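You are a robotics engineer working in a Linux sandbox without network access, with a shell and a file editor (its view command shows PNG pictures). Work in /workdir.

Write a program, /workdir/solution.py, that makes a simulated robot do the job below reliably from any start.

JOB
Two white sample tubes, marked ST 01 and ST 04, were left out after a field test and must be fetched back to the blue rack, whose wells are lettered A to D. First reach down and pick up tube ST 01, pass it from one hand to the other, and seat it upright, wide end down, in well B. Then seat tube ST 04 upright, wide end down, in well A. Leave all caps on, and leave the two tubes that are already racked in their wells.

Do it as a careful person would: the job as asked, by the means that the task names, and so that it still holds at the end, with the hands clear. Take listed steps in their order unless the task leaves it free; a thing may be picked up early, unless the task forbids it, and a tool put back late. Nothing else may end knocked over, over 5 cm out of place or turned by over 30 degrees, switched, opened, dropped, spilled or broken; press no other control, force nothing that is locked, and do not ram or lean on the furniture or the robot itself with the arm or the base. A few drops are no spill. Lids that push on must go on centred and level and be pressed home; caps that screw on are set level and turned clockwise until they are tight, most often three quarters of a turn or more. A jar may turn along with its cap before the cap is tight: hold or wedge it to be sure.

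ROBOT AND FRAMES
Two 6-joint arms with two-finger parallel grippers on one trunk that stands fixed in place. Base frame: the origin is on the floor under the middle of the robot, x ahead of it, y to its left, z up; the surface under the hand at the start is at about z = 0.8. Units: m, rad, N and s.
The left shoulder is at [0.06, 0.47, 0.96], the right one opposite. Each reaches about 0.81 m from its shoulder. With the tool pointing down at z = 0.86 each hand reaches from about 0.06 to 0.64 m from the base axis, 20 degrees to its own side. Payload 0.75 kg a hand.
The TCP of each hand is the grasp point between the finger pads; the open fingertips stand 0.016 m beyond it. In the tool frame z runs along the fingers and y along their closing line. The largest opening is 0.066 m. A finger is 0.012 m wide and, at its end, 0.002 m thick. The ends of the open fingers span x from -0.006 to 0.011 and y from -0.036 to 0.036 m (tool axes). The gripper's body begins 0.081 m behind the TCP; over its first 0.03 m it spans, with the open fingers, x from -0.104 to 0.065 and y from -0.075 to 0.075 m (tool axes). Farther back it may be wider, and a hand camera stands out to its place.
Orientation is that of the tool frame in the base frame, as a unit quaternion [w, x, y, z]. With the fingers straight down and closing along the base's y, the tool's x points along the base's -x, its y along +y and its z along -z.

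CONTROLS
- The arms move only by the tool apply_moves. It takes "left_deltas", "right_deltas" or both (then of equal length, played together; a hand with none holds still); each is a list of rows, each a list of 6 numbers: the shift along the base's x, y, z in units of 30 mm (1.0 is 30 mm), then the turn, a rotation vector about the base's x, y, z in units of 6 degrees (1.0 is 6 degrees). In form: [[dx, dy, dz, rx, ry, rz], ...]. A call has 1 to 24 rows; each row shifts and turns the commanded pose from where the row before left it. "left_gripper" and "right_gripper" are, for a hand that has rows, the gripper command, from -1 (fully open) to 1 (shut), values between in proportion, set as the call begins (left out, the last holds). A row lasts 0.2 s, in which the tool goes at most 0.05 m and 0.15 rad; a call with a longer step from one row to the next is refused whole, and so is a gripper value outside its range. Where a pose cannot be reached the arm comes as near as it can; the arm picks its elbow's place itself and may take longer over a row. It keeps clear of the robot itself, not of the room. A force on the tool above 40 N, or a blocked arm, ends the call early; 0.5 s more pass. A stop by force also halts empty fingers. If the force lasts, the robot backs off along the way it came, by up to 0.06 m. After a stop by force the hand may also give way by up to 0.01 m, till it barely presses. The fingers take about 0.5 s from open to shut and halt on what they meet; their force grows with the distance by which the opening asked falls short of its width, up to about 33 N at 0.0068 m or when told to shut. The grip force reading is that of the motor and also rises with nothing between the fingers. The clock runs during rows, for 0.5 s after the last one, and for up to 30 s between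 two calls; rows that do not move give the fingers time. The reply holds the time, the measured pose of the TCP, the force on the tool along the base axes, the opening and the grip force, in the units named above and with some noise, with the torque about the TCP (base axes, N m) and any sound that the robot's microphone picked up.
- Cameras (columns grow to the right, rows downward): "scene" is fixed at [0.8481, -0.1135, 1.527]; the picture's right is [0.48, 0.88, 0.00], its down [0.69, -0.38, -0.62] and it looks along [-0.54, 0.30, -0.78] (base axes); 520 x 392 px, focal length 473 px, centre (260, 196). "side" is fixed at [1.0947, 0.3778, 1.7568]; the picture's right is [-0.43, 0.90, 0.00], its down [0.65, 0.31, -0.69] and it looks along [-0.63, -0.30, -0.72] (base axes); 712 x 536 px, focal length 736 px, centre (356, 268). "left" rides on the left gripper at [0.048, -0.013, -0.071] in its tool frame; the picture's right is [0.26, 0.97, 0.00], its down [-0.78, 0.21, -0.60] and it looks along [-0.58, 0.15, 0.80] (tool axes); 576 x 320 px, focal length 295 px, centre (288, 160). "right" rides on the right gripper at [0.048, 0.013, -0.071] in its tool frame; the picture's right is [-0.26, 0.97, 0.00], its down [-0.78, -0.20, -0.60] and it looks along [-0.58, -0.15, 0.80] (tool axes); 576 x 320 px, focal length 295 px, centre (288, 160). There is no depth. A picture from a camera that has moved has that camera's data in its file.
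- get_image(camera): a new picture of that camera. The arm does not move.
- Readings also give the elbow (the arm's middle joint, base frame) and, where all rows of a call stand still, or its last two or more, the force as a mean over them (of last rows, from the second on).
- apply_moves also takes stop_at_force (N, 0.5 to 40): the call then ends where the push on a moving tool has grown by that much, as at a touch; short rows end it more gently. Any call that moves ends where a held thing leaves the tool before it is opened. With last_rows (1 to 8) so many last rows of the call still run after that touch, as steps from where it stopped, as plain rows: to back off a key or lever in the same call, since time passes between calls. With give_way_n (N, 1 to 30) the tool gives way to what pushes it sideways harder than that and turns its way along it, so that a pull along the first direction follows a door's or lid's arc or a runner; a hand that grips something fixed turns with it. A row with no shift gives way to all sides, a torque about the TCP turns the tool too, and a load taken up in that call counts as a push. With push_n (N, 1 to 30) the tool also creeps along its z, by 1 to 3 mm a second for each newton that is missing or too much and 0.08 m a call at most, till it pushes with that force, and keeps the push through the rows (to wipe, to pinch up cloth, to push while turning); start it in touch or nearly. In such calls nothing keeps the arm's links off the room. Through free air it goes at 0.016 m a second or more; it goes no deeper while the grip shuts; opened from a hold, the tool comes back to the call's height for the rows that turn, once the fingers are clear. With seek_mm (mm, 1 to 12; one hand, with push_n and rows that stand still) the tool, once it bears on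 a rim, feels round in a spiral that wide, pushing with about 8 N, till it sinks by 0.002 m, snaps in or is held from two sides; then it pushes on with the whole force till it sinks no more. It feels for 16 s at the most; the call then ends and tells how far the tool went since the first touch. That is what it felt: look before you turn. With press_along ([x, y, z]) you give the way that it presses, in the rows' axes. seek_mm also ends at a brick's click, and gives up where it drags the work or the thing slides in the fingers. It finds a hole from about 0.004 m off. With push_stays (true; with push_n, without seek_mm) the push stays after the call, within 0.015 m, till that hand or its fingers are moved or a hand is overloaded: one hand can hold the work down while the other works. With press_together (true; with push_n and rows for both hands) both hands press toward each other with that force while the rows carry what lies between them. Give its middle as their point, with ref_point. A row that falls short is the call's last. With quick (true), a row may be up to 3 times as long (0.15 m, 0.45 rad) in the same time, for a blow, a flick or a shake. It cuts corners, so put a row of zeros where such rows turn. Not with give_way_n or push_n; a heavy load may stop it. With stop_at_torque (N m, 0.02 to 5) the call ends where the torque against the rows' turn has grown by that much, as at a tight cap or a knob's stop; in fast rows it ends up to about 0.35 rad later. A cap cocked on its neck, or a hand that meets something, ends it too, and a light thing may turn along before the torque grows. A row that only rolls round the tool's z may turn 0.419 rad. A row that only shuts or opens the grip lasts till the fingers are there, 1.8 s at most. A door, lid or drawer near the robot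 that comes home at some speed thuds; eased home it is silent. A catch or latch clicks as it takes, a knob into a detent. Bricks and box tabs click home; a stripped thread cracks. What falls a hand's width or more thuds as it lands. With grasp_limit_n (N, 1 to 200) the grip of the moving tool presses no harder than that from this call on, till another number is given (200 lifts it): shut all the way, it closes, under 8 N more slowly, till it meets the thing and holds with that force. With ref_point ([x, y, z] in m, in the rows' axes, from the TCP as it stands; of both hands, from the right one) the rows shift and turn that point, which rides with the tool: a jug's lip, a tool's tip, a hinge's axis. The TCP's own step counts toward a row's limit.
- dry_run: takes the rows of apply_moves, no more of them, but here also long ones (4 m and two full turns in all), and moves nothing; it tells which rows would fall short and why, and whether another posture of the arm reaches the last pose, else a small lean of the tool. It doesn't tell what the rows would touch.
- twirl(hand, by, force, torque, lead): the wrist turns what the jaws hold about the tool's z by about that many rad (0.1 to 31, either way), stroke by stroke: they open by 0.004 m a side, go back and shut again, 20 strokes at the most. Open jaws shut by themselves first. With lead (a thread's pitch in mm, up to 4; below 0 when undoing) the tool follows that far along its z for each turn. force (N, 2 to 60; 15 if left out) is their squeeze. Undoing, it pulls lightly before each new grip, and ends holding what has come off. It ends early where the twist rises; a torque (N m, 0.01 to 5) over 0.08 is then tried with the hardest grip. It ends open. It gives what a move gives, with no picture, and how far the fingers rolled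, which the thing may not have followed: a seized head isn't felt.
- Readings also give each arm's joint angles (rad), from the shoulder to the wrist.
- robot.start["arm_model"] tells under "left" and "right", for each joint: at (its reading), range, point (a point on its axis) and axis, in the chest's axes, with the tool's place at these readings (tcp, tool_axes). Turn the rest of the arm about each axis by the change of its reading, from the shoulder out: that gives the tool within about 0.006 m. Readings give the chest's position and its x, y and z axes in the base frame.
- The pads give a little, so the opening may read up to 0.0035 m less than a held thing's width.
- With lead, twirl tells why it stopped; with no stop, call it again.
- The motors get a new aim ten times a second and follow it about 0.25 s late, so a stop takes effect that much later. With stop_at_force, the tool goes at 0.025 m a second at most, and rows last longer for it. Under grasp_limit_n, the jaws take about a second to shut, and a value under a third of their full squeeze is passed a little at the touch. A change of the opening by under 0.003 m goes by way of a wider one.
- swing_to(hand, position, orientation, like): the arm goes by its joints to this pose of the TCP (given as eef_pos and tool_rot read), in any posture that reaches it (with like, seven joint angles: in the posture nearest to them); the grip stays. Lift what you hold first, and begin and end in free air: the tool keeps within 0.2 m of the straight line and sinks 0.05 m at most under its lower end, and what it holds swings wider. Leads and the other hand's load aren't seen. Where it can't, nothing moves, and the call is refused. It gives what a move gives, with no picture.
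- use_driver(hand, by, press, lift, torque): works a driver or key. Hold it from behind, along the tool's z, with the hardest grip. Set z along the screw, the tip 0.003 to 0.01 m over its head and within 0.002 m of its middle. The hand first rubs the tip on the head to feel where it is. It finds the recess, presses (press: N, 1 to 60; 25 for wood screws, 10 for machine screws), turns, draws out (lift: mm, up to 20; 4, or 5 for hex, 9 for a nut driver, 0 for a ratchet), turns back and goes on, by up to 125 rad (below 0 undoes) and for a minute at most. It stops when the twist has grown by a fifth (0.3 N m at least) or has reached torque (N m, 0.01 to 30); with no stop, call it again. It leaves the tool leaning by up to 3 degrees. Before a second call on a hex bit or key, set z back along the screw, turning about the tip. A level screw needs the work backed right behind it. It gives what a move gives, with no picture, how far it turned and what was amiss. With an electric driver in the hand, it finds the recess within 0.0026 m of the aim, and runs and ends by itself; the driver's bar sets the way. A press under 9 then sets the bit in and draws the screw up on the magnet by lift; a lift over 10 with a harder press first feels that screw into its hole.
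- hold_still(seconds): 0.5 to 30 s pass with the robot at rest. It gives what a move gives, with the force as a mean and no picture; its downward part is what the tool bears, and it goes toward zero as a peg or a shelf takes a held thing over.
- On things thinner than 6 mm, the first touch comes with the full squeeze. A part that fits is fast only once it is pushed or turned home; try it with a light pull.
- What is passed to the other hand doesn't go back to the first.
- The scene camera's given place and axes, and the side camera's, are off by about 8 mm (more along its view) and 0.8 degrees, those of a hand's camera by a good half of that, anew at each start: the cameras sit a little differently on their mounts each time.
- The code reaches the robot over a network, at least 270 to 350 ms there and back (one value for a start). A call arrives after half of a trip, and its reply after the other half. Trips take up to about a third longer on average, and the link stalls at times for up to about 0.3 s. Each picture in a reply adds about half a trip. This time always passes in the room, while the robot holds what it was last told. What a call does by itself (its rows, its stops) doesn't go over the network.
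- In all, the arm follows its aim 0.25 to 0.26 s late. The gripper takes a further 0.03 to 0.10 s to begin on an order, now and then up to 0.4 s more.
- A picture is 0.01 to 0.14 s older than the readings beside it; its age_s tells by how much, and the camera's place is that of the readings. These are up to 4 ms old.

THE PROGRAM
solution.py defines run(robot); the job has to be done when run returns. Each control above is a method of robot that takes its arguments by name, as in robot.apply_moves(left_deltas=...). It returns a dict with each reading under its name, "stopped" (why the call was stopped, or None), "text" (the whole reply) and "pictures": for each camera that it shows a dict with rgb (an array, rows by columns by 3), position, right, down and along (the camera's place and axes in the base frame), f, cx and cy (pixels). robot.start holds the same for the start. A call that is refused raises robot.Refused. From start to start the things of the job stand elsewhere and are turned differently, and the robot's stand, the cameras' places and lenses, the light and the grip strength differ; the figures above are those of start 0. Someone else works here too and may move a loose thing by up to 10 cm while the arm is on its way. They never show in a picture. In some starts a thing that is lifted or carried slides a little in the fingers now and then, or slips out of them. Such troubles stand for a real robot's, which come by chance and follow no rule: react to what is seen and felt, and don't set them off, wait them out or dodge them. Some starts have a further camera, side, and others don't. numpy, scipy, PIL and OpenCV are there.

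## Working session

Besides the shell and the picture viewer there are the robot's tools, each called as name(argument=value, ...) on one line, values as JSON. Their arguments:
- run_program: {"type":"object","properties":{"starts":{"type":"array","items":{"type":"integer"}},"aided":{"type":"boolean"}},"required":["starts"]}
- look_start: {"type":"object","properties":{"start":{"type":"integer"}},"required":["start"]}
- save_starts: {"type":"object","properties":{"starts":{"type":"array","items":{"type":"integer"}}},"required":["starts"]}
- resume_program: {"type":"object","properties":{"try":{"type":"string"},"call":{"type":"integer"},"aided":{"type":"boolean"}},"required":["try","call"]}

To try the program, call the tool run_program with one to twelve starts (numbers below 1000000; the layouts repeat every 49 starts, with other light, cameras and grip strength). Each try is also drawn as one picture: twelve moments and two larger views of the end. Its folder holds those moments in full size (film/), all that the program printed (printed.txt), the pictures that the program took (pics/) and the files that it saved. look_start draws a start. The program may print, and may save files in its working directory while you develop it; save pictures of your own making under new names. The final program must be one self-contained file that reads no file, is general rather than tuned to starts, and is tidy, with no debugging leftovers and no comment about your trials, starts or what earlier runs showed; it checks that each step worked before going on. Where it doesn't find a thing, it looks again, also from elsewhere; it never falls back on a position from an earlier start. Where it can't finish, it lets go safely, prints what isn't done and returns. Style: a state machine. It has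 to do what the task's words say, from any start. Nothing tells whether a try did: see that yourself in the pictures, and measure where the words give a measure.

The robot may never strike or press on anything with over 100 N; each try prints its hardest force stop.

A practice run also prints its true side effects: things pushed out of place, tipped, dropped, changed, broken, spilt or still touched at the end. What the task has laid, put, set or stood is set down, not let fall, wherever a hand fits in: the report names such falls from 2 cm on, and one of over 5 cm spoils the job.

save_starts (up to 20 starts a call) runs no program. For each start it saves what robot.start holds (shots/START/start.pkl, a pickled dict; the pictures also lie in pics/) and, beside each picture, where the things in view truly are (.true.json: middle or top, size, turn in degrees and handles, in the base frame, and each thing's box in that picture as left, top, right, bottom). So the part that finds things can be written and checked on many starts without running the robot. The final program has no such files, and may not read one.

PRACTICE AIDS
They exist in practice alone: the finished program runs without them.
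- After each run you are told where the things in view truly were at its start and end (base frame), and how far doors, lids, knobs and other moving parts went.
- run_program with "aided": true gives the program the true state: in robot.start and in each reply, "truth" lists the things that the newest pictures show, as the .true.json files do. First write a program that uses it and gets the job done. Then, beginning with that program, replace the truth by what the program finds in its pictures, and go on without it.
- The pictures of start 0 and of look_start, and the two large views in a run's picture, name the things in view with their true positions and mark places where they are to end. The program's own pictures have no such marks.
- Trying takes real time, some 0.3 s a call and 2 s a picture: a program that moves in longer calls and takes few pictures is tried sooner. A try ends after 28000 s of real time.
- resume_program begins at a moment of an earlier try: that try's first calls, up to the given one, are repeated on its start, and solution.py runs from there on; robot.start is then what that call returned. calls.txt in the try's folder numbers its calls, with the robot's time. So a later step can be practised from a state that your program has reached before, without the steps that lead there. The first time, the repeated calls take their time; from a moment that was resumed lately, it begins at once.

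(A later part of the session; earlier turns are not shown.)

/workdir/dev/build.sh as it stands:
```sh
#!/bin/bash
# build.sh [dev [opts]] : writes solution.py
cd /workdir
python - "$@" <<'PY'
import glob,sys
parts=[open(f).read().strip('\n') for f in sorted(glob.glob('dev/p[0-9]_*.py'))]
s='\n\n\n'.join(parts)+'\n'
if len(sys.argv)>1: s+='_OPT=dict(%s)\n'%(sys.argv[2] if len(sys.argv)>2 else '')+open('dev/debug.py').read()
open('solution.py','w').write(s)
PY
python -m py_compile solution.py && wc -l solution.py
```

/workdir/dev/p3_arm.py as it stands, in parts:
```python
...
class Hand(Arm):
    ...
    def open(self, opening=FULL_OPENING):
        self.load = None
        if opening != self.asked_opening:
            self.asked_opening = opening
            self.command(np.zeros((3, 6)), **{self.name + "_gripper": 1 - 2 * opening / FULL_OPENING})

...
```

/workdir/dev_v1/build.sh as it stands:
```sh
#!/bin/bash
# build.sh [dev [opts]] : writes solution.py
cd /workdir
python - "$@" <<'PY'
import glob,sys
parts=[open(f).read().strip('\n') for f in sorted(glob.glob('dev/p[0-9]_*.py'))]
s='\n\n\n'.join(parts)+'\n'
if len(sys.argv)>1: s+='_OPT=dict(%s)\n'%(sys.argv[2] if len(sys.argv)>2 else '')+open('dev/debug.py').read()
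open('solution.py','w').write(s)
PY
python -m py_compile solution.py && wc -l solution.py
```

View /workdir/runs/033_start520174/film.png

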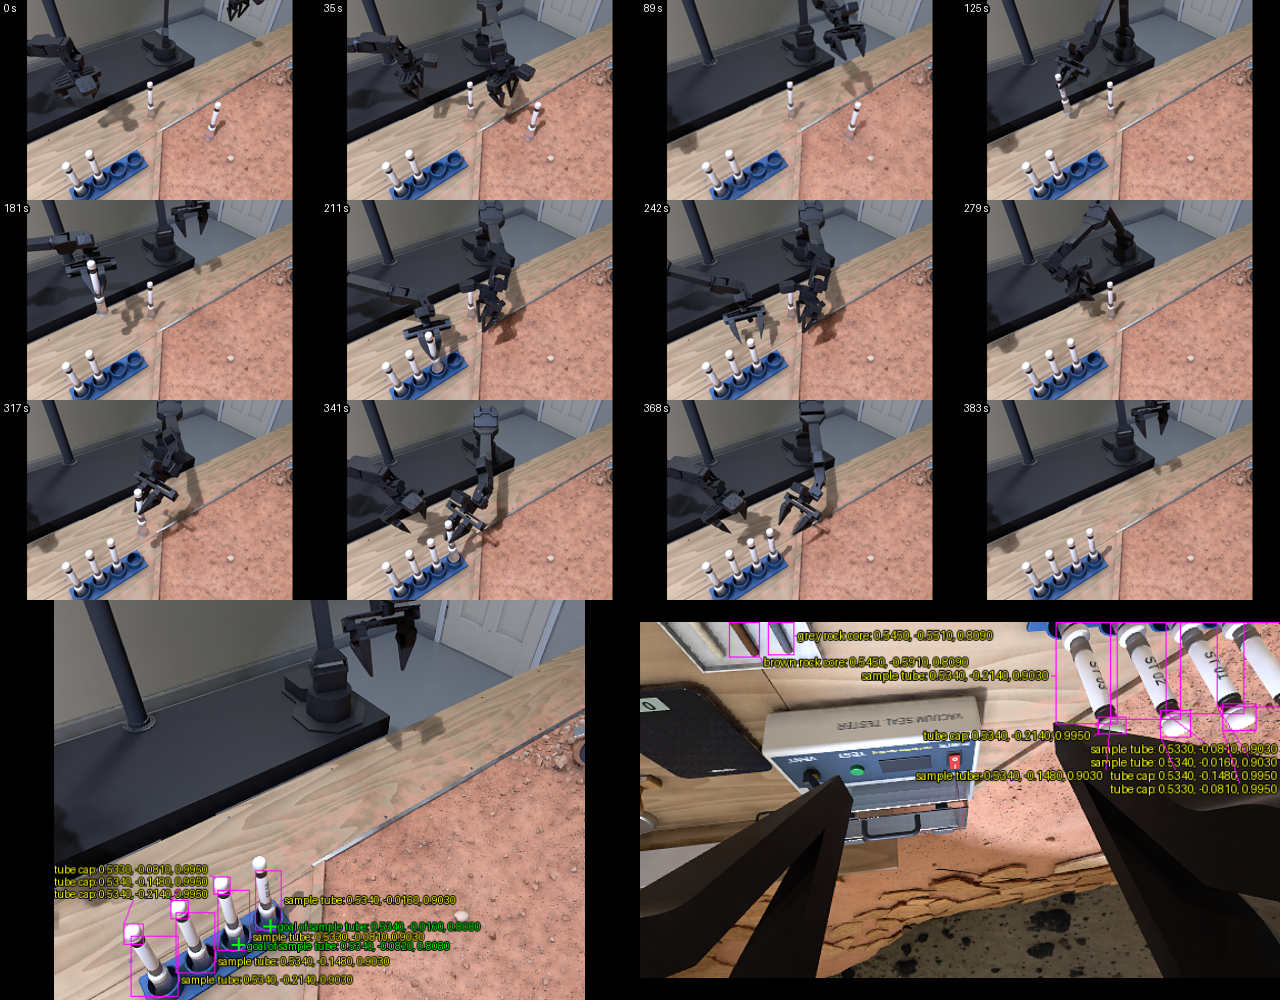

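```bash
cd /workdir; ls runs/033_start520174 runs/033_start520174/film; ls runs/033_start520174/pics | head; ls runs/033_start520174/pics | wc -l; for r in runs/033_*; do echo $r $(ls $r/pics | grep -c side); done
```

```text
runs/033_start520174:
calls.txt
film
film.png
pics
printed.txt
solution.py

runs/033_start520174/film:
00_0s.png
01_35s.png
02_89s.png
03_125s.png
04_181s.png
05_211s.png
06_242s.png
07_279s.png
08_317s.png
09_341s.png
10_368s.png
11_383s.png
000_left.json
000_left.png
000_right.json
000_right.png
000_scene.json
000_scene.png
000_side.json
000_side.png
001_scene.json
001_scene.png
246
runs/033_start160409 42
runs/033_start236876 52
runs/033_start520174 48
runs/033_start581309 42
runs/033_start699361 50
runs/033_start901929 58
```

run_program(starts=[308629,128483,711886,115194,863400,685531,881088,422066,797988,994802,477156,753714])

```text
start 308629: the program ran to its end; ended at 289 s after 212 calls; force stops 0; side effects: none; picture: runs/034_start308629/film.png
truly, at the start (base frame, m): sample tube middle [0.594, 0.365, 0.895], turned -4.0 degrees; rack well B top [0.534, -0.032, 0.808], turned -90.0 degrees; sample tube middle [0.396, 0.169, 0.895], turned -144.0 degrees; rack well A top [0.534, 0.034, 0.808], turned -90.0 degrees; tube cap middle [0.594, 0.365, 0.986], turned -4.0 degrees; tube cap middle [0.396, 0.169, 0.986], turned -144.0 degrees; tube cap middle [0.534, -0.098, 0.995], turned -80.0 degrees; tube cap middle [0.534, -0.164, 0.995], turned -105.0 degrees; crust crumb middle [0.519, 0.287, 0.804], turned -37.0 degrees; crust crumb middle [0.505, 0.259, 0.804], turned -71.0 degrees; crust crumb middle [0.554, 0.371, 0.804], turned 0.0 degrees; crust crumb middle [0.557, 0.415, 0.804], turned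 -38.0 degrees; sample tube middle [0.534, -0.098, 0.903], turned -80.0 degrees; crust crumb middle [0.564, 0.262, 0.803], turned 82.0 degrees; crust crumb middle [0.584, 0.298, 0.804], turned 28.0 degrees; crust crumb middle [0.555, 0.247, 0.803], turned 88.0 degrees
truly, at the end (base frame, m): sample tube middle [0.534, -0.032, 0.903], turned -173.0 degrees; rack well B top [0.534, -0.032, 0.808], turned -90.0 degrees; sample tube middle [0.533, 0.032, 0.903], turned 171.0 degrees; rack well A top [0.534, 0.034, 0.808], turned -90.0 degrees; tube cap middle [0.534, -0.164, 0.995], turned -105.0 degrees; tube cap middle [0.534, -0.098, 0.995], turned -80.0 degrees; crust crumb middle [0.519, 0.287, 0.804], turned -37.0 degrees; sample tube middle [0.534, -0.164, 0.903], turned -105.0 degrees; grey rock core middle [0.545, -0.501, 0.809], turned -90.0 degrees; crust crumb middle [0.554, 0.371, 0.804], turned 0.0 degrees; crust crumb middle [0.505, 0.259, 0.804], turned -71.0 degrees; crust crumb middle [0.557, 0.415, 0.804], turned -38.0 degrees; brown rock core middle [0.545, -0.541, 0.809], turned -90.0 degrees; white core tray middle [0.545, -0.54, 0.806], turned -90.0 degrees; crust crumb middle [0.564, 0.262, 0.803], turned 82.0 degrees; crust crumb middle [0.555, 0.247, 0.803], turned 88.0 degrees
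Both tubes are seated in their wells.

start 128483: the program ran to its end; ended at 323 s after 219 calls; force stops 0; side effects: none; picture: runs/034_start128483/film.png
truly, at the start (base frame, m): sample tube middle [0.631, 0.284, 0.895], turned 175.0 degrees; rack well B top [0.584, -0.082, 0.808], turned -90.0 degrees; sample tube middle [0.483, 0.167, 0.895], turned -134.0 degrees; rack well A top [0.584, -0.016, 0.808], turned -90.0 degrees; tube cap middle [0.483, 0.167, 0.986], turned -134.0 degrees; tube cap middle [0.584, -0.148, 0.995], turned -80.0 degrees; tube cap middle [0.584, -0.214, 0.995], turned -105.0 degrees; sample tube middle [0.584, -0.148, 0.903], turned -80.0 degrees; sample tube middle [0.584, -0.214, 0.903], turned -105.0 degrees; blue tube rack middle [0.58, -0.115, 0.819], turned -90.0 degrees; tube cap middle [0.631, 0.284, 0.986], turned 175.0 degrees; crust crumb middle [0.555, 0.209, 0.804], turned -71.0 degrees; crust crumb middle [0.569, 0.237, 0.804], turned -37.0 degrees; crust crumb middle [0.604, 0.321, 0.804], turned 0.0 degrees; crust crumb middle [0.614, 0.212, 0.803], turned 82.0 degrees; crust crumb middle [0.607, 0.365, 0.804], turned -38.0 degrees
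truly, at the end (base frame, m): sample tube middle [0.583, -0.079, 0.903], turned 13.0 degrees; rack well B top [0.584, -0.082, 0.808], turned -90.0 degrees; sample tube middle [0.584, -0.015, 0.903], turned -180.0 degrees; rack well A top [0.584, -0.016, 0.808], turned -90.0 degrees; tube cap middle [0.584, -0.214, 0.995], turned -105.0 degrees; tube cap middle [0.584, -0.148, 0.995], turned -80.0 degrees; sample tube middle [0.584, -0.214, 0.903], turned -105.0 degrees; crust crumb middle [0.607, 0.365, 0.804], turned -38.0 degrees; crust crumb middle [0.604, 0.321, 0.804], turned 0.0 degrees; tube cap middle [0.583, -0.079, 0.995], turned 13.0 degrees; crust crumb middle [0.569, 0.237, 0.804], turned -37.0 degrees; crust crumb middle [0.555, 0.209, 0.804], turned -71.0 degrees; sample tube middle [0.584, -0.148, 0.903], turned -80.0 degrees; grey rock core middle [0.595, -0.551, 0.809], turned -90.0 degrees; crust crumb middle [0.634, 0.248, 0.804], turned 28.0 degrees; crust crumb middle [0.614, 0.212, 0.803], turned 82.0 degrees
Both tubes are seated in their wells.

start 711886: the program ran to its end; ended at 351 s after 232 calls; force stops 0; side effects: none; picture: runs/034_start711886/film.png
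truly, at the start (base frame, m): sample tube middle [0.61, 0.195, 0.895], turned -163.0 degrees; rack well B top [0.534, -0.082, 0.808], turned -90.0 degrees; sample tube middle [0.437, 0.048, 0.895], turned 19.0 degrees; rack well A top [0.534, -0.016, 0.808], turned -90.0 degrees; tube cap middle [0.437, 0.048, 0.986], turned 19.0 degrees; tube cap middle [0.534, -0.148, 0.995], turned -80.0 degrees; tube cap middle [0.534, -0.214, 0.995], turned -105.0 degrees; gravel stone middle [0.487, 0.776, 0.805], turned 44.0 degrees; gravel stone middle [0.497, 0.789, 0.803], turned -33.0 degrees; pebble middle [0.496, 0.813, 0.804], turned -47.0 degrees; gravel stone middle [0.493, 0.839, 0.805], turned -20.0 degrees; gravel stone middle [0.486, 0.866, 0.804], turned 48.0 degrees; pebble middle [0.517, 0.793, 0.804], turned -64.0 degrees; crust crumb middle [0.519, 0.706, 0.803], turned -22.0 degrees; pebble middle [0.504, 0.86, 0.804], turned -50.0 degrees; pebble middle [0.521, 0.827, 0.806], turned -56.0 degrees
truly, at the end (base frame, m): sample tube middle [0.534, -0.082, 0.903], turned 61.0 degrees; rack well B top [0.534, -0.082, 0.808], turned -90.0 degrees; sample tube middle [0.532, -0.015, 0.903], turned -13.0 degrees; rack well A top [0.533, -0.016, 0.808], turned -90.0 degrees; tube cap middle [0.534, -0.214, 0.995], turned -105.0 degrees; tube cap middle [0.534, -0.148, 0.995], turned -80.0 degrees; sample tube middle [0.534, -0.214, 0.903], turned -105.0 degrees; tube cap middle [0.534, -0.082, 0.995], turned 61.0 degrees; crust crumb middle [0.557, 0.365, 0.804], turned -38.0 degrees; sample tube middle [0.534, -0.148, 0.903], turned -80.0 degrees; crust crumb middle [0.519, 0.237, 0.804], turned -37.0 degrees; grey rock core middle [0.545, -0.551, 0.809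], turned -90.0 degrees; crust crumb middle [0.584, 0.248, 0.804], turned 28.0 degrees; brown rock core middle [0.545, -0.591, 0.809], turned -90.0 degrees; tube cap middle [0.532, -0.015, 0.995], turned -13.0 degrees; white core tray middle [0.545, -0.59, 0.806], turned -90.0 degrees
truly, parts that move: tester power switch turns from 0 (shut) to 18 (open) degrees: -0 at the start, -0 to -0 on the way, -0 at the end
Both tubes are seated in their wells.

start 115194: the program ran to its end; ended at 306 s after 198 calls; force stops 0; side effects: none; picture: runs/034_start115194/film.png
truly, at the start (base frame, m): sample tube middle [0.505, 0.308, 0.895], turned -82.0 degrees; rack well B top [0.534, -0.032, 0.808], turned -90.0 degrees; sample tube middle [0.305, 0.14, 0.895], turned -109.0 degrees; rack well A top [0.534, 0.034, 0.808], turned -90.0 degrees; tube cap middle [0.505, 0.308, 0.986], turned -82.0 degrees; tube cap middle [0.305, 0.14, 0.986], turned -109.0 degrees; tube cap middle [0.534, -0.098, 0.995], turned -80.0 degrees; tube cap middle [0.534, -0.164, 0.995], turned -105.0 degrees; sample tube middle [0.534, -0.098, 0.903], turned -80.0 degrees; crust crumb middle [0.505, 0.259, 0.804], turned -71.0 degrees; crust crumb middle [0.52, 0.285, 0.804], turned -39.0 degrees; sample tube middle [0.534, -0.164, 0.903], turned -105.0 degrees; crust crumb middle [0.554, 0.371, 0.804], turned 0.0 degrees; crust crumb middle [0.564, 0.262, 0.803], turned 82.0 degrees; blue tube rack middle [0.53, -0.065, 0.819], turned -90.0 degrees; crust crumb middle [0.584, 0.298, 0.804], turned 28.0 degrees
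truly, at the end (base frame, m): sample tube middle [0.534, -0.033, 0.903], turned 118.0 degrees; rack well B top [0.534, -0.032, 0.808], turned -90.0 degrees; sample tube middle [0.532, 0.036, 0.903], turned 103.0 degrees; rack well A top [0.534, 0.034, 0.808], turned -90.0 degrees; tube cap middle [0.534, -0.164, 0.995], turned -105.0 degrees; crust crumb middle [0.52, 0.285, 0.804], turned -39.0 degrees; tube cap middle [0.534, -0.098, 0.995], turned -80.0 degrees; crust crumb middle [0.554, 0.371, 0.804], turned 0.0 degrees; crust crumb middle [0.557, 0.415, 0.804], turned -38.0 degrees; sample tube middle [0.534, -0.164, 0.903], turned -105.0 degrees; grey rock core middle [0.545, -0.501, 0.809], turned -90.0 degrees; crust crumb middle [0.564, 0.262, 0.803], turned 82.0 degrees; crust crumb middle [0.584, 0.298, 0.804], turned 28.0 degrees; tube cap middle [0.532, 0.036, 0.995], turned 103.0 degrees; brown rock core middle [0.545, -0.541, 0.809], turned -90.0 degrees; white core tray middle [0.545, -0.54, 0.806], turned -90.0 degrees
truly, parts that move: tester power switch turns from 0 (shut) to 18 (open) degrees: -0 at the start, -0 to -0 on the way, -0 at the end
Both tubes are seated in their wells.

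start 863400: the program ran to its end; ended at 315 s after 209 calls; force stops 0; side effects: none; picture: runs/034_start863400/film.png
truly, at the start (base frame, m): sample tube middle [0.541, 0.165, 0.895], turned 103.0 degrees; rack well B top [0.534, -0.082, 0.808], turned -90.0 degrees; sample tube middle [0.442, 0.07, 0.895], turned 126.0 degrees; rack well A top [0.534, -0.016, 0.808], turned -90.0 degrees; tube cap middle [0.442, 0.07, 0.986], turned 126.0 degrees; tube cap middle [0.541, 0.165, 0.986], turned 103.0 degrees; tube cap middle [0.534, -0.148, 0.995], turned -80.0 degrees; tube cap middle [0.534, -0.214, 0.995], turned -105.0 degrees; sample tube middle [0.534, -0.148, 0.903], turned -80.0 degrees; sample tube middle [0.534, -0.214, 0.903], turned -105.0 degrees; blue tube rack middle [0.53, -0.115, 0.819], turned -90.0 degrees; crust crumb middle [0.505, 0.209, 0.804], turned -71.0 degrees; crust crumb middle [0.519, 0.237, 0.804], turned -37.0 degrees; crust crumb middle [0.554, 0.321, 0.804], turned 0.0 degrees; crust crumb middle [0.564, 0.212, 0.803], turned 82.0 degrees; crust crumb middle [0.584, 0.248, 0.804], turned 28.0 degrees
truly, at the end (base frame, m): sample tube middle [0.536, -0.082, 0.903], turned -33.0 degrees; rack well B top [0.534, -0.082, 0.808], turned -90.0 degrees; sample tube middle [0.534, -0.015, 0.903], turned 83.0 degrees; rack well A top [0.534, -0.016, 0.808], turned -90.0 degrees; tube cap middle [0.534, -0.214, 0.995], turned -105.0 degrees; tube cap middle [0.534, -0.148, 0.995], turned -80.0 degrees; sample tube middle [0.534, -0.214, 0.903], turned -105.0 degrees; tube cap middle [0.536, -0.082, 0.995], turned -33.0 degrees; crust crumb middle [0.557, 0.365, 0.804], turned -38.0 degrees; crust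 crumb middle [0.554, 0.321, 0.804], turned 0.0 degrees; sample tube middle [0.534, -0.148, 0.903], turned -80.0 degrees; crust crumb middle [0.519, 0.237, 0.804], turned -37.0 degrees; crust crumb middle [0.505, 0.209, 0.804], turned -71.0 degrees; grey rock core middle [0.545, -0.551, 0.809], turned -90.0 degrees; crust crumb middle [0.584, 0.248, 0.804], turned 28.0 degrees; brown rock core middle [0.545, -0.591, 0.809], turned -90.0 degrees
truly, parts that move: tester power switch turns from 0 (shut) to 18 (open) degrees: -0 at the start, -0 to -0 on the way, -0 at the end
Both tubes are seated in their wells.

start 685531: the program ran to its end; ended at 341 s after 234 calls; force stops 0; side effects: none; picture: runs/034_start685531/film.png
truly, at the start (base frame, m): sample tube middle [0.572, 0.225, 0.895], turned 4.0 degrees; rack well B top [0.534, -0.032, 0.808], turned -90.0 degrees; sample tube middle [0.423, 0.138, 0.895], turned 34.0 degrees; rack well A top [0.534, 0.034, 0.808], turned -90.0 degrees; tube cap middle [0.423, 0.138, 0.986], turned 34.0 degrees; tube cap middle [0.534, -0.098, 0.995], turned -80.0 degrees; tube cap middle [0.534, -0.164, 0.995], turned -105.0 degrees; tube cap middle [0.572, 0.225, 0.986], turned 4.0 degrees; sample tube middle [0.534, -0.098, 0.903], turned -80.0 degrees; sample tube middle [0.534, -0.164, 0.903], turned -105.0 degrees; blue tube rack middle [0.53, -0.065, 0.819], turned -90.0 degrees; crust crumb middle [0.505, 0.259, 0.804], turned -71.0 degrees; crust crumb middle [0.519, 0.287, 0.804], turned -37.0 degrees; crust crumb middle [0.555, 0.247, 0.803], turned 88.0 degrees; crust crumb middle [0.564, 0.262, 0.803], turned 82.0 degrees; crust crumb middle [0.554, 0.371, 0.804], turned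 0.0 degrees
truly, at the end (base frame, m): sample tube middle [0.534, -0.034, 0.903], turned -162.0 degrees; rack well B top [0.534, -0.032, 0.808], turned -90.0 degrees; sample tube middle [0.533, 0.033, 0.903], turned -13.0 degrees; rack well A top [0.534, 0.034, 0.808], turned -90.0 degrees; tube cap middle [0.534, -0.164, 0.995], turned -105.0 degrees; tube cap middle [0.534, -0.098, 0.995], turned -80.0 degrees; crust crumb middle [0.519, 0.287, 0.804], turned -37.0 degrees; crust crumb middle [0.554, 0.371, 0.804], turned 0.0 degrees; crust crumb middle [0.505, 0.259, 0.804], turned -71.0 degrees; crust crumb middle [0.557, 0.415, 0.804], turned -38.0 degrees; sample tube middle [0.534, -0.164, 0.903], turned -105.0 degrees; grey rock core middle [0.545, -0.501, 0.809], turned -90.0 degrees; brown rock core middle [0.545, -0.541, 0.809], turned -90.0 degrees; white core tray middle [0.545, -0.54, 0.806], turned -90.0 degrees; crust crumb middle [0.564, 0.262, 0.803], turned 82.0 degrees; crust crumb middle [0.584, 0.298, 0.804], turned 28.0 degrees
truly, parts that move: tester power switch turns from 0 (shut) to 18 (open) degrees: -0 at the start, -0 to -0 on the way, -0 at the end; green test button slides from 0 (shut) to 4 (open) mm: -0 at the start, -0 to -0 on the way, -0 at the end
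Both tubes are seated in their wells.

start 881088: the program ran to its end; ended at 360 s after 235 calls; force stops 0; side effects: none; picture: runs/034_start881088/film.png
truly, at the start (base frame, m): sample tube middle [0.51, 0.222, 0.895], turned 123.0 degrees; rack well B top [0.534, -0.132, 0.808], turned -90.0 degrees; sample tube middle [0.349, 0.107, 0.895], turned 89.0 degrees; rack well A top [0.534, -0.066, 0.808], turned -90.0 degrees; tube cap middle [0.349, 0.107, 0.986], turned 89.0 degrees; tube cap middle [0.51, 0.222, 0.986], turned 123.0 degrees; tube cap middle [0.534, -0.198, 0.995], turned -80.0 degrees; tube cap middle [0.534, -0.264, 0.995], turned -105.0 degrees; sample tube middle [0.534, -0.198, 0.903], turned -80.0 degrees; crust crumb middle [0.505, 0.159, 0.804], turned -71.0 degrees; crust crumb middle [0.519, 0.187, 0.804], turned -37.0 degrees; blue tube rack middle [0.53, -0.165, 0.819], turned -90.0 degrees; sample tube middle [0.534, -0.264, 0.903], turned -105.0 degrees; crust crumb middle [0.564, 0.162, 0.803], turned 82.0 degrees; crust crumb middle [0.554, 0.271, 0.804], turned 0.0 degrees; crust crumb middle [0.584, 0.198, 0.804], turned 28.0 degrees
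truly, at the end (base frame, m): sample tube middle [0.535, -0.132, 0.903], turned -72.0 degrees; rack well B top [0.534, -0.132, 0.808], turned -90.0 degrees; sample tube middle [0.535, -0.068, 0.903], turned 87.0 degrees; rack well A top [0.534, -0.066, 0.808], turned -90.0 degrees; tube cap middle [0.534, -0.264, 0.995], turned -105.0 degrees; tube cap middle [0.534, -0.198, 0.995], turned -80.0 degrees; sample tube middle [0.534, -0.264, 0.903], turned -105.0 degrees; tube cap middle [0.535, -0.132, 0.995], turned -72.0 degrees; sample tube middle [0.534, -0.198, 0.903], turned -80.0 degrees; tube cap middle [0.535, -0.068, 0.995], turned 87.0 degrees; crust crumb middle [0.519, 0.187, 0.804], turned -37.0 degrees; crust crumb middle [0.588, 0.507, 0.804], turned -90.0 degrees; grey rock core middle [0.545, -0.601, 0.809], turned -90.0 degrees; blue tube rack middle [0.53, -0.165, 0.819], turned -90.0 degrees; brown rock core middle [0.545, -0.641, 0.809], turned -90.0 degrees; crust crumb middle [0.584, 0.198, 0.804], turned 28.0 degrees
truly, parts that move: tester power switch turns from 0 (shut) to 18 (open) degrees: -0 at the start, -0 to -0 on the way, -0 at the end
Both tubes are seated in their wells.

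start 422066: the program ran to its end; ended at 305 s after 209 calls; force stops 0; side effects: none; picture: runs/034_start422066/film.png
truly, at the start (base frame, m): sample tube middle [0.57, 0.232, 0.895], turned 12.0 degrees; rack well B top [0.584, -0.132, 0.808], turned -90.0 degrees; sample tube middle [0.402, 0.137, 0.895], turned -174.0 degrees; rack well A top [0.584, -0.066, 0.808], turned -90.0 degrees; tube cap middle [0.402, 0.137, 0.986], turned -174.0 degrees; tube cap middle [0.584, -0.198, 0.995], turned -80.0 degrees; sample tube middle [0.584, -0.198, 0.903], turned -80.0 degrees; tube cap middle [0.584, -0.264, 0.995], turned -105.0 degrees; blue tube rack middle [0.58, -0.165, 0.819], turned -90.0 degrees; sample tube middle [0.584, -0.264, 0.903], turned -105.0 degrees; gravel stone middle [0.537, 0.726, 0.805], turned 44.0 degrees; gravel stone middle [0.536, 0.816, 0.804], turned 48.0 degrees; gravel stone middle [0.543, 0.789, 0.805], turned -20.0 degrees; pebble middle [0.546, 0.763, 0.804], turned -47.0 degrees; gravel stone middle [0.547, 0.739, 0.803], turned -33.0 degrees; pebble middle [0.554, 0.81, 0.804], turned -50.0 degrees
truly, at the end (base frame, m): sample tube middle [0.583, -0.133, 0.903], turned -148.0 degrees; rack well B top [0.584, -0.132, 0.808], turned -90.0 degrees; sample tube middle [0.584, -0.066, 0.903], turned -155.0 degrees; rack well A top [0.584, -0.066, 0.808], turned -90.0 degrees; tube cap middle [0.584, -0.264, 0.995], turned -105.0 degrees; tube cap middle [0.584, -0.198, 0.995], turned -80.0 degrees; sample tube middle [0.584, -0.264, 0.903], turned -105.0 degrees; tube cap middle [0.583, -0.133, 0.995], turned -148.0 degrees; sample tube middle [0.584, -0.198, 0.903], turned -80.0 degrees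; tube cap middle [0.584, -0.066, 0.995], turned -155.0 degrees
truly, parts that move: tester power switch turns from 0 (shut) to 18 (open) degrees: -0 at the start, -0 to -0 on the way, -0 at the end
Both tubes are seated in their wells.

start 797988: the program ran to its end; ended at 310 s after 206 calls; force stops 0; side effects: none; picture: runs/034_start797988/film.png
truly, at the start (base frame, m): sample tube middle [0.5, 0.312, 0.895], turned -42.0 degrees; rack well B top [0.534, -0.032, 0.808], turned -90.0 degrees; sample tube middle [0.321, 0.19, 0.895], turned -76.0 degrees; rack well A top [0.534, 0.034, 0.808], turned -90.0 degrees; tube cap middle [0.321, 0.19, 0.986], turned -76.0 degrees; tube cap middle [0.534, -0.098, 0.995], turned -80.0 degrees; tube cap middle [0.534, -0.164, 0.995], turned -105.0 degrees; sample tube middle [0.534, -0.098, 0.903], turned -80.0 degrees; tube cap middle [0.5, 0.312, 0.986], turned -42.0 degrees; sample tube middle [0.534, -0.164, 0.903], turned -105.0 degrees; blue tube rack middle [0.53, -0.065, 0.819], turned -90.0 degrees; crust crumb middle [0.505, 0.259, 0.804], turned -71.0 degrees; crust crumb middle [0.519, 0.287, 0.804], turned -37.0 degrees; crust crumb middle [0.677, 0.091, 0.803], turned 41.0 degrees; crust crumb middle [0.564, 0.262, 0.803], turned 82.0 degrees; crust crumb middle [0.614, 0.188, 0.803], turned -87.0 degrees
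truly, at the end (base frame, m): sample tube middle [0.534, -0.033, 0.903], turned 162.0 degrees; rack well B top [0.534, -0.032, 0.808], turned -90.0 degrees; sample tube middle [0.534, 0.032, 0.903], turned 135.0 degrees; rack well A top [0.534, 0.034, 0.808], turned -90.0 degrees; tube cap middle [0.534, -0.164, 0.995], turned -105.0 degrees; tube cap middle [0.534, -0.098, 0.995], turned -80.0 degrees; sample tube middle [0.534, -0.164, 0.903], turned -105.0 degrees; crust crumb middle [0.519, 0.287, 0.804], turned -37.0 degrees; crust crumb middle [0.554, 0.371, 0.804], turned 0.0 degrees; crust crumb middle [0.505, 0.259, 0.804], turned -71.0 degrees; crust crumb middle [0.557, 0.415, 0.804], turned -38.0 degrees; grey rock core middle [0.545, -0.501, 0.809], turned -90.0 degrees; brown rock core middle [0.545, -0.541, 0.809], turned -90.0 degrees; white core tray middle [0.545, -0.54, 0.806], turned -90.0 degrees; crust crumb middle [0.564, 0.262, 0.803], turned 82.0 degrees; crust crumb middle [0.584, 0.298, 0.804], turned 28.0 degrees
truly, parts that move: tester power switch turns from 0 (shut) to 18 (open) degrees: -0 at the start, -0 to -0 on the way, -0 at the end
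Could not reach for the tube: there is no clear way for the left hand
Both tubes are seated in their wells.

start 994802: the program ran to its end; ended at 425 s after 287 calls; force stops 0; side effects: none; picture: runs/034_start994802/film.png
truly, at the start (base frame, m): sample tube middle [0.524, 0.271, 0.895], turned -168.0 degrees; rack well B top [0.534, -0.082, 0.808], turned -90.0 degrees; sample tube middle [0.292, 0.188, 0.895], turned 36.0 degrees; rack well A top [0.534, -0.016, 0.808], turned -90.0 degrees; tube cap middle [0.534, -0.148, 0.995], turned -80.0 degrees; tube cap middle [0.534, -0.214, 0.995], turned -105.0 degrees; sample tube middle [0.534, -0.148, 0.903], turned -80.0 degrees; sample tube middle [0.534, -0.214, 0.903], turned -105.0 degrees; tube cap middle [0.292, 0.188, 0.986], turned 36.0 degrees; blue tube rack middle [0.53, -0.115, 0.819], turned -90.0 degrees; gravel stone middle [0.487, 0.776, 0.805], turned 44.0 degrees; pebble middle [0.496, 0.813, 0.804], turned -47.0 degrees; gravel stone middle [0.497, 0.79, 0.803], turned -33.0 degrees; gravel stone middle [0.493, 0.839, 0.805], turned -20.0 degrees; gravel stone middle [0.486, 0.866, 0.804], turned 48.0 degrees; tube cap middle [0.524, 0.271, 0.986], turned -168.0 degrees
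truly, at the end (base frame, m): sample tube middle [0.536, -0.079, 0.903], turned 29.0 degrees; rack well B top [0.534, -0.082, 0.808], turned -90.0 degrees; sample tube middle [0.533, -0.015, 0.903], turned 115.0 degrees; rack well A top [0.534, -0.016, 0.808], turned -90.0 degrees; tube cap middle [0.534, -0.214, 0.995], turned -105.0 degrees; tube cap middle [0.534, -0.148, 0.995], turned -80.0 degrees; sample tube middle [0.534, -0.214, 0.903], turned -105.0 degrees; crust crumb middle [0.557, 0.365, 0.804], turned -38.0 degrees; tube cap middle [0.536, -0.079, 0.995], turned 29.0 degrees; crust crumb middle [0.519, 0.237, 0.804], turned -37.0 degrees; sample tube middle [0.534, -0.148, 0.903], turned -80.0 degrees; grey rock core middle [0.545, -0.551, 0.809], turned -90.0 degrees; crust crumb middle [0.584, 0.248, 0.804], turned 28.0 degrees; crust crumb middle [0.566, 0.543, 0.804], turned -83.0 degrees; brown rock core middle [0.545, -0.591, 0.809], turned -90.0 degrees; white core tray middle [0.545, -0.59, 0.806], turned -90.0 degrees
truly, parts that move: tester power switch turns from 0 (shut) to 18 (open) degrees: -0 at the start, -0 to -0 on the way, -0 at the end
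Could not hold the tube out to the other hand: something is no longer in its place
Could not reach for the tube: something is no longer in its place
Could not reach for the tube: there is no clear way for the left hand
Could not reach for the tube: something is no longer in its place
Could not reach for the tube: something is no longer in its place
Could not reach for the tube: something is no longer in its place
Could not reach for the tube: something is no longer in its place
Could not reach for the tube: there is no clear way for the left hand
Both tubes are seated in their wells.

start 477156: the program ran to its end; ended at 298 s after 207 calls; force stops 0; side effects: none; picture: runs/034_start477156/film.png
truly, at the start (base frame, m): sample tube middle [0.568, 0.171, 0.895], turned 50.0 degrees; rack well B top [0.534, -0.082, 0.808], turned -90.0 degrees; sample tube middle [0.362, 0.036, 0.895], turned -65.0 degrees; rack well A top [0.534, -0.016, 0.808], turned -90.0 degrees; tube cap middle [0.362, 0.036, 0.986], turned -65.0 degrees; tube cap middle [0.534, -0.148, 0.995], turned -80.0 degrees; tube cap middle [0.534, -0.214, 0.995], turned -105.0 degrees; tube cap middle [0.568, 0.171, 0.986], turned 50.0 degrees; sample tube middle [0.534, -0.148, 0.903], turned -80.0 degrees; sample tube middle [0.534, -0.214, 0.903], turned -105.0 degrees; blue tube rack middle [0.53, -0.115, 0.819], turned -90.0 degrees; crust crumb middle [0.505, 0.209, 0.804], turned -71.0 degrees; crust crumb middle [0.519, 0.237, 0.804], turned -37.0 degrees; crust crumb middle [0.555, 0.197, 0.803], turned 88.0 degrees; crust crumb middle [0.564, 0.212, 0.803], turned 82.0 degrees; crust crumb middle [0.554, 0.321, 0.804], turned 0.0 degrees
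truly, at the end (base frame, m): sample tube middle [0.534, -0.081, 0.903], turned -91.0 degrees; rack well B top [0.534, -0.082, 0.808], turned -90.0 degrees; sample tube middle [0.534, -0.016, 0.903], turned -95.0 degrees; rack well A top [0.534, -0.016, 0.808], turned -90.0 degrees; tube cap middle [0.534, -0.214, 0.995], turned -105.0 degrees; tube cap middle [0.534, -0.148, 0.995], turned -80.0 degrees; sample tube middle [0.534, -0.214, 0.903], turned -105.0 degrees; tube cap middle [0.534, -0.081, 0.995], turned -91.0 degrees; crust crumb middle [0.557, 0.365, 0.804], turned -38.0 degrees; sample tube middle [0.534, -0.148, 0.903], turned -80.0 degrees; crust crumb middle [0.554, 0.321, 0.804], turned 0.0 degrees; crust crumb middle [0.519, 0.237, 0.804], turned -37.0 degrees; crust crumb middle [0.505, 0.209, 0.804], turned -71.0 degrees; grey rock core middle [0.545, -0.551, 0.809], turned -90.0 degrees; crust crumb middle [0.584, 0.248, 0.804], turned 28.0 degrees; brown rock core middle [0.545, -0.591, 0.809], turned -90.0 degrees
truly, parts that move: tester lid turns from 0 (shut) to 100 (open) degrees: -0 at the start, -0 to -0 on the way, -0 at the end
Both tubes are seated in their wells.

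start 753714: the program ran to its end; ended at 322 s after 213 calls; force stops 0; side effects: none; picture: runs/034_start753714/film.png
truly, at the start (base frame, m): sample tube middle [0.556, 0.218, 0.895], turned 25.0 degrees; rack well B top [0.534, -0.032, 0.808], turned -90.0 degrees; sample tube middle [0.416, 0.185, 0.895], turned 141.0 degrees; rack well A top [0.534, 0.034, 0.808], turned -90.0 degrees; tube cap middle [0.416, 0.185, 0.986], turned 141.0 degrees; tube cap middle [0.556, 0.218, 0.986], turned 25.0 degrees; tube cap middle [0.534, -0.098, 0.995], turned -80.0 degrees; tube cap middle [0.534, -0.164, 0.995], turned -105.0 degrees; crust crumb middle [0.519, 0.287, 0.804], turned -37.0 degrees; crust crumb middle [0.505, 0.259, 0.804], turned -71.0 degrees; sample tube middle [0.534, -0.098, 0.903], turned -80.0 degrees; sample tube middle [0.534, -0.164, 0.903], turned -105.0 degrees; crust crumb middle [0.554, 0.371, 0.804], turned 0.0 degrees; crust crumb middle [0.555, 0.247, 0.803], turned 88.0 degrees; crust crumb middle [0.564, 0.262, 0.803], turned 82.0 degrees; crust crumb middle [0.584, 0.298, 0.804], turned 28.0 degrees
truly, at the end (base frame, m): sample tube middle [0.533, -0.031, 0.903], turned -59.0 degrees; rack well B top [0.534, -0.032, 0.808], turned -90.0 degrees; sample tube middle [0.536, 0.033, 0.903], turned 117.0 degrees; rack well A top [0.534, 0.034, 0.808], turned -90.0 degrees; tube cap middle [0.534, -0.164, 0.995], turned -105.0 degrees; tube cap middle [0.534, -0.098, 0.995], turned -80.0 degrees; crust crumb middle [0.519, 0.287, 0.804], turned -37.0 degrees; crust crumb middle [0.505, 0.259, 0.804], turned -71.0 degrees; sample tube middle [0.534, -0.164, 0.903], turned -105.0 degrees; crust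 crumb middle [0.554, 0.371, 0.804], turned 0.0 degrees; crust crumb middle [0.557, 0.415, 0.804], turned -38.0 degrees; grey rock core middle [0.545, -0.501, 0.809], turned -90.0 degrees; brown rock core middle [0.545, -0.541, 0.809], turned -90.0 degrees; crust crumb middle [0.564, 0.262, 0.803], turned 82.0 degrees; crust crumb middle [0.555, 0.247, 0.803], turned 88.0 degrees; white core tray middle [0.545, -0.54, 0.806], turned -90.0 degrees
Both tubes are seated in their wells.
```

View /workdir/runs/034_start994802/film.png

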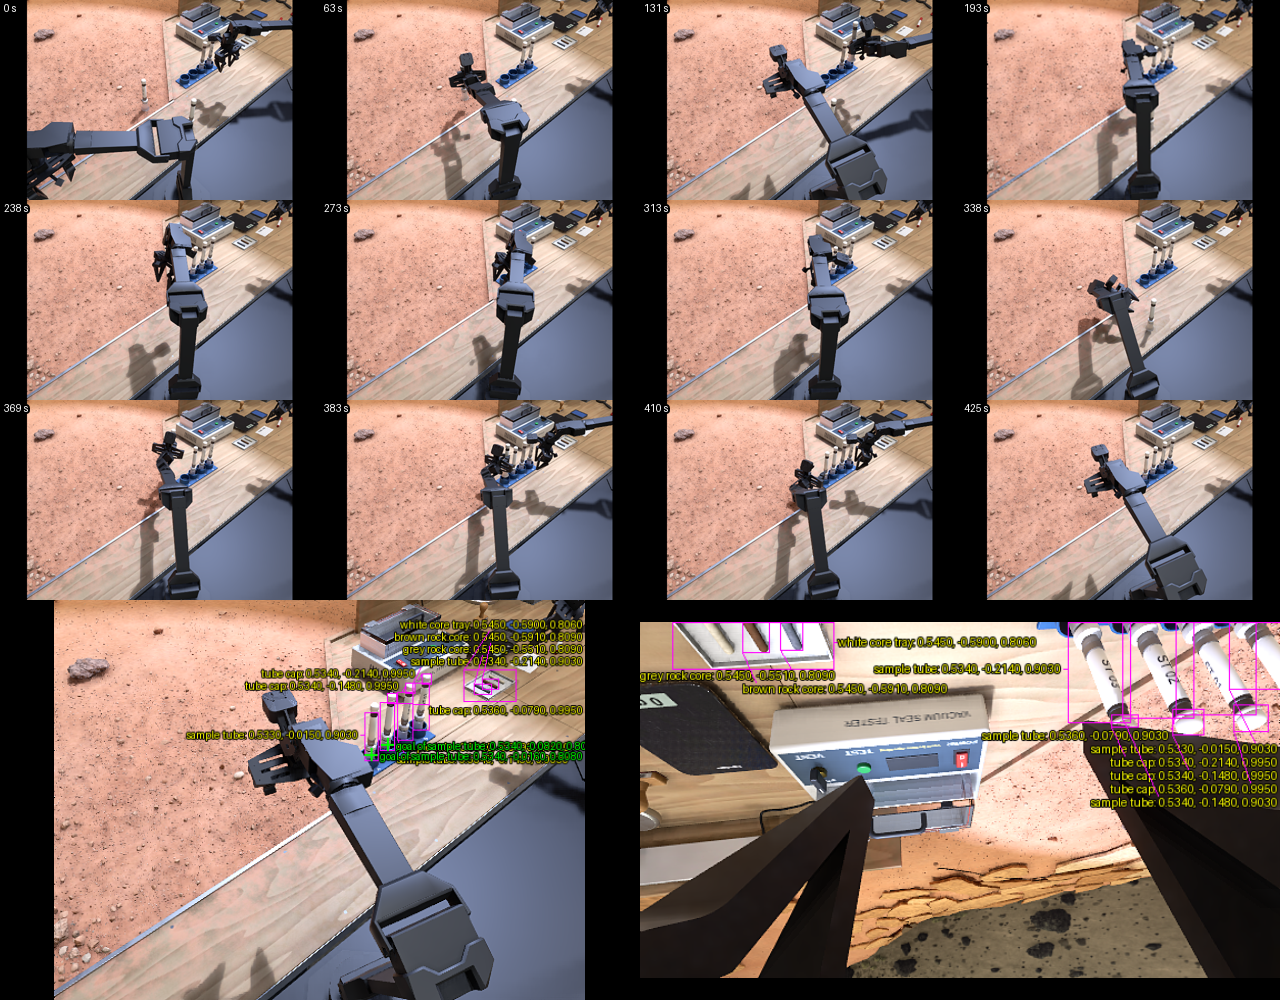

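```bash
cd /workdir/dev; ./build.sh dev
```

```text
2199 solution.py
```

run_program(starts=[994802], aided=true)

```text
start 994802: the program ran to its end; ended at 332 s after 225 calls; force stops 0; side effects: none; picture: runs/035_start994802/film.png
truly, at the start (base frame, m): sample tube middle [0.524, 0.271, 0.895], turned -168.0 degrees; rack well B top [0.534, -0.082, 0.808], turned -90.0 degrees; sample tube middle [0.292, 0.188, 0.895], turned 36.0 degrees; rack well A top [0.534, -0.016, 0.808], turned -90.0 degrees; tube cap middle [0.534, -0.148, 0.995], turned -80.0 degrees; tube cap middle [0.534, -0.214, 0.995], turned -105.0 degrees; sample tube middle [0.534, -0.148, 0.903], turned -80.0 degrees; sample tube middle [0.534, -0.214, 0.903], turned -105.0 degrees; tube cap middle [0.292, 0.188, 0.986], turned 36.0 degrees; blue tube rack middle [0.53, -0.115, 0.819], turned -90.0 degrees; gravel stone middle [0.487, 0.776, 0.805], turned 44.0 degrees; pebble middle [0.496, 0.813, 0.804], turned -47.0 degrees; gravel stone middle [0.497, 0.79, 0.803], turned -33.0 degrees; gravel stone middle [0.493, 0.839, 0.805], turned -20.0 degrees; gravel stone middle [0.486, 0.866, 0.804], turned 48.0 degrees; tube cap middle [0.524, 0.271, 0.986], turned -168.0 degrees
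truly, at the end (base frame, m): sample tube middle [0.536, -0.082, 0.903], turned 35.0 degrees; rack well B top [0.534, -0.082, 0.808], turned -90.0 degrees; sample tube middle [0.533, -0.014, 0.903], turned 116.0 degrees; rack well A top [0.534, -0.016, 0.808], turned -90.0 degrees; tube cap middle [0.534, -0.214, 0.995], turned -105.0 degrees; tube cap middle [0.534, -0.148, 0.995], turned -80.0 degrees; sample tube middle [0.534, -0.214, 0.903], turned -105.0 degrees; crust crumb middle [0.557, 0.365, 0.804], turned -38.0 degrees; tube cap middle [0.536, -0.082, 0.995], turned 35.0 degrees; crust crumb middle [0.519, 0.237, 0.804], turned -37.0 degrees; sample tube middle [0.534, -0.148, 0.903], turned -80.0 degrees; grey rock core middle [0.545, -0.551, 0.809], turned -90.0 degrees; crust crumb middle [0.566, 0.543, 0.804], turned -83.0 degrees; crust crumb middle [0.584, 0.248, 0.804], turned 28.0 degrees; brown rock core middle [0.545, -0.591, 0.809], turned -90.0 degrees; white core tray middle [0.545, -0.59, 0.806], turned -90.0 degrees
truly, parts that move: tester power switch turns from 0 (shut) to 18 (open) degrees: -0 at the start, -0 to -0 on the way, -0 at the end
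Could not hold the tube out to the other hand: something is no longer in its place
Could not reach for the tube: something is no longer in its place
Both tubes are seated in their wells.
```

```bash
cd /workdir; grep "stays False\|!!" runs/035_start994802/log.txt | cut -c1-150; python - <<'E'
import glob,json,numpy as np
seen={}
for f in sorted(glob.glob('shots/*/pics/000_scene.json')+glob.glob('runs/03[34]*/pics/000_scene.json')):
    n=f.split('/')[1].split('start')[-1]; row=[]
    for g in (f,f.replace('scene','side')):
        d=json.load(open(g)); p=np.array(d['position'])-[.48,.1,.85]; row+=[round(np.degrees(np.arctan2(p[1],p[0]))),round(np.degrees(np.arcsin(p[2]/np.linalg.norm(p))))]
    seen[n]=row
print(len(seen)); print(sorted((v[0],v[1],k) for k,v in seen.items() if abs(v[0])>60)); print(sorted(v[0] for v in seen.values())); print(sorted(v[2] for v in seen.values()))
E
```

```text
  35.2 #24   stays False ST 04 [0.29  0.195 0.8  ] cam [-0.13  0.74  1.74]
  63.5 #47   stays False ST 04 [0.29  0.195 0.8  ] cam [-0.13  0.74  1.74]
  63.5 #48 !! SETBACK something is no longer in its place
  71.3 #52   stays False ST 04 [0.29  0.195 0.8  ] cam [-0.13  0.74  1.75]
 201.4 #129   stays False ST 04 [0.29  0.195 0.8  ] cam [-0.13  0.74  1.75]
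 211.3 #137   stays False ST 04 [0.29  0.195 0.8  ] cam [-0.13  0.74  1.75]
 211.3 #138 !! SETBACK something is no longer in its place
 214.3 #141   stays False ST 04 [0.29  0.195 0.8  ] cam [-0.13  0.74  1.74]
 214.3 #141   stays False ST 04 [0.29  0.195 0.8  ] cam [-0.13  0.74  1.74]
98
[(-99, 69, '999999'), (-72, 49, '11'), (-69, 45, '57'), (-66, 53, '422066'), (-65, 46, '13'), (-64, 43, '31'), (-63, 60, '37'), (-62, 41, '10'), (-61, 55, '54'), (-61, 60, '34'), (133, 45, '994802'), (154, 41, '797988')]
[-99, -72, -69, -66, -65, -64, -63, -62, -61, -61, -59, -56, -55, -52, -47, -47, -45, -45, -44, -44, -44, -43, -43, -43, -42, -41, -40, -40, -40, -39, -39, -39, -39, -38, -37, -37, -36, -36, -35, -33, -33, -33, -33, -32, -31, -31, -31, -30, -30, -29, -29, -27, -26, -25, -25, -24, -23, -22, -22, -21, -21, -20, -20, -20, -19, -19, -19, -17, -16, -16, -16, -15, -14, -13, -11, -9, -9, -2, -1, -1, -1, 3, 5, 5, 12, 16, 19, 22, 25, 26, 27, 31, 34, 42, 43, 48, 133, 154]
[-120, -102, -101, -101, -95, -94, -77, -72, -72, -67, -66, -63, -62, -60, -58, -56, -54, -54, -49, -48, -48, -46, -46, -45, -43, -41, -39, -32, -31, -28, -26, -26, -23, -23, -15, -13, -11, -10, -7, -1, 5, 7, 11, 11, 13, 15, 18, 23, 24, 28, 29, 30, 33, 34, 35, 37, 37, 38, 41, 42, 43, 43, 43, 44, 45, 48, 48, 48, 50, 50, 52, 52, 53, 54, 56, 57, 58, 61, 62, 63, 66, 67, 68, 69, 70, 72, 76, 78, 83, 86, 90, 97, 102, 102, 107, 130, 133, 139]
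```

save_starts(starts=[994802,797988,422066,612345,733001,845210,91877,356712,468023,579134,680245,791356,802467,913578,24689,135790,246801,357912,64023,571234])

```text
shots/994802: start.pkl, pics/000_scene.true.json, pics/000_right.true.json, pics/000_left.true.json, pics/000_side.true.json
shots/797988: start.pkl, pics/000_scene.true.json, pics/000_right.true.json, pics/000_left.true.json, pics/000_side.true.json
shots/422066: start.pkl, pics/000_scene.true.json, pics/000_right.true.json, pics/000_left.true.json, pics/000_side.true.json
shots/612345: start.pkl, pics/000_scene.true.json, pics/000_right.true.json, pics/000_left.true.json, pics/000_side.true.json
shots/733001: start.pkl, pics/000_scene.true.json, pics/000_right.true.json, pics/000_left.true.json, pics/000_side.true.json
shots/845210: start.pkl, pics/000_scene.true.json, pics/000_right.true.json, pics/000_left.true.json, pics/000_side.true.json
shots/91877: start.pkl, pics/000_scene.true.json, pics/000_right.true.json, pics/000_left.true.json, pics/000_side.true.json
shots/356712: start.pkl, pics/000_scene.true.json, pics/000_right.true.json, pics/000_left.true.json, pics/000_side.true.json
shots/468023: start.pkl, pics/000_scene.true.json, pics/000_right.true.json, pics/000_left.true.json, pics/000_side.true.json
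shots/579134: start.pkl, pics/000_scene.true.json, pics/000_right.true.json, pics/000_left.true.json, pics/000_side.true.json
shots/680245: start.pkl, pics/000_scene.true.json, pics/000_right.true.json, pics/000_left.true.json, pics/000_side.true.json
shots/791356: start.pkl, pics/000_scene.true.json, pics/000_right.true.json, pics/000_left.true.json, pics/000_side.true.json
shots/802467: start.pkl, pics/000_scene.true.json, pics/000_right.true.json, pics/000_left.true.json, pics/000_side.true.json
shots/913578: start.pkl, pics/000_scene.true.json, pics/000_right.true.json, pics/000_left.true.json, pics/000_side.true.json
shots/24689: start.pkl, pics/000_scene.true.json, pics/000_right.true.json, pics/000_left.true.json, pics/000_side.true.json
shots/135790: start.pkl, pics/000_scene.true.json, pics/000_right.true.json, pics/000_left.true.json, pics/000_side.true.json
shots/246801: start.pkl, pics/000_scene.true.json, pics/000_right.true.json, pics/000_left.true.json, pics/000_side.true.json
shots/357912: start.pkl, pics/000_scene.true.json, pics/000_right.true.json, pics/000_left.true.json, pics/000_side.true.json
shots/64023: start.pkl, pics/000_scene.true.json, pics/000_right.true.json, pics/000_left.true.json, pics/000_side.true.json
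shots/571234: start.pkl, pics/000_scene.true.json, pics/000_right.true.json, pics/000_left.true.json, pics/000_side.true.json
```

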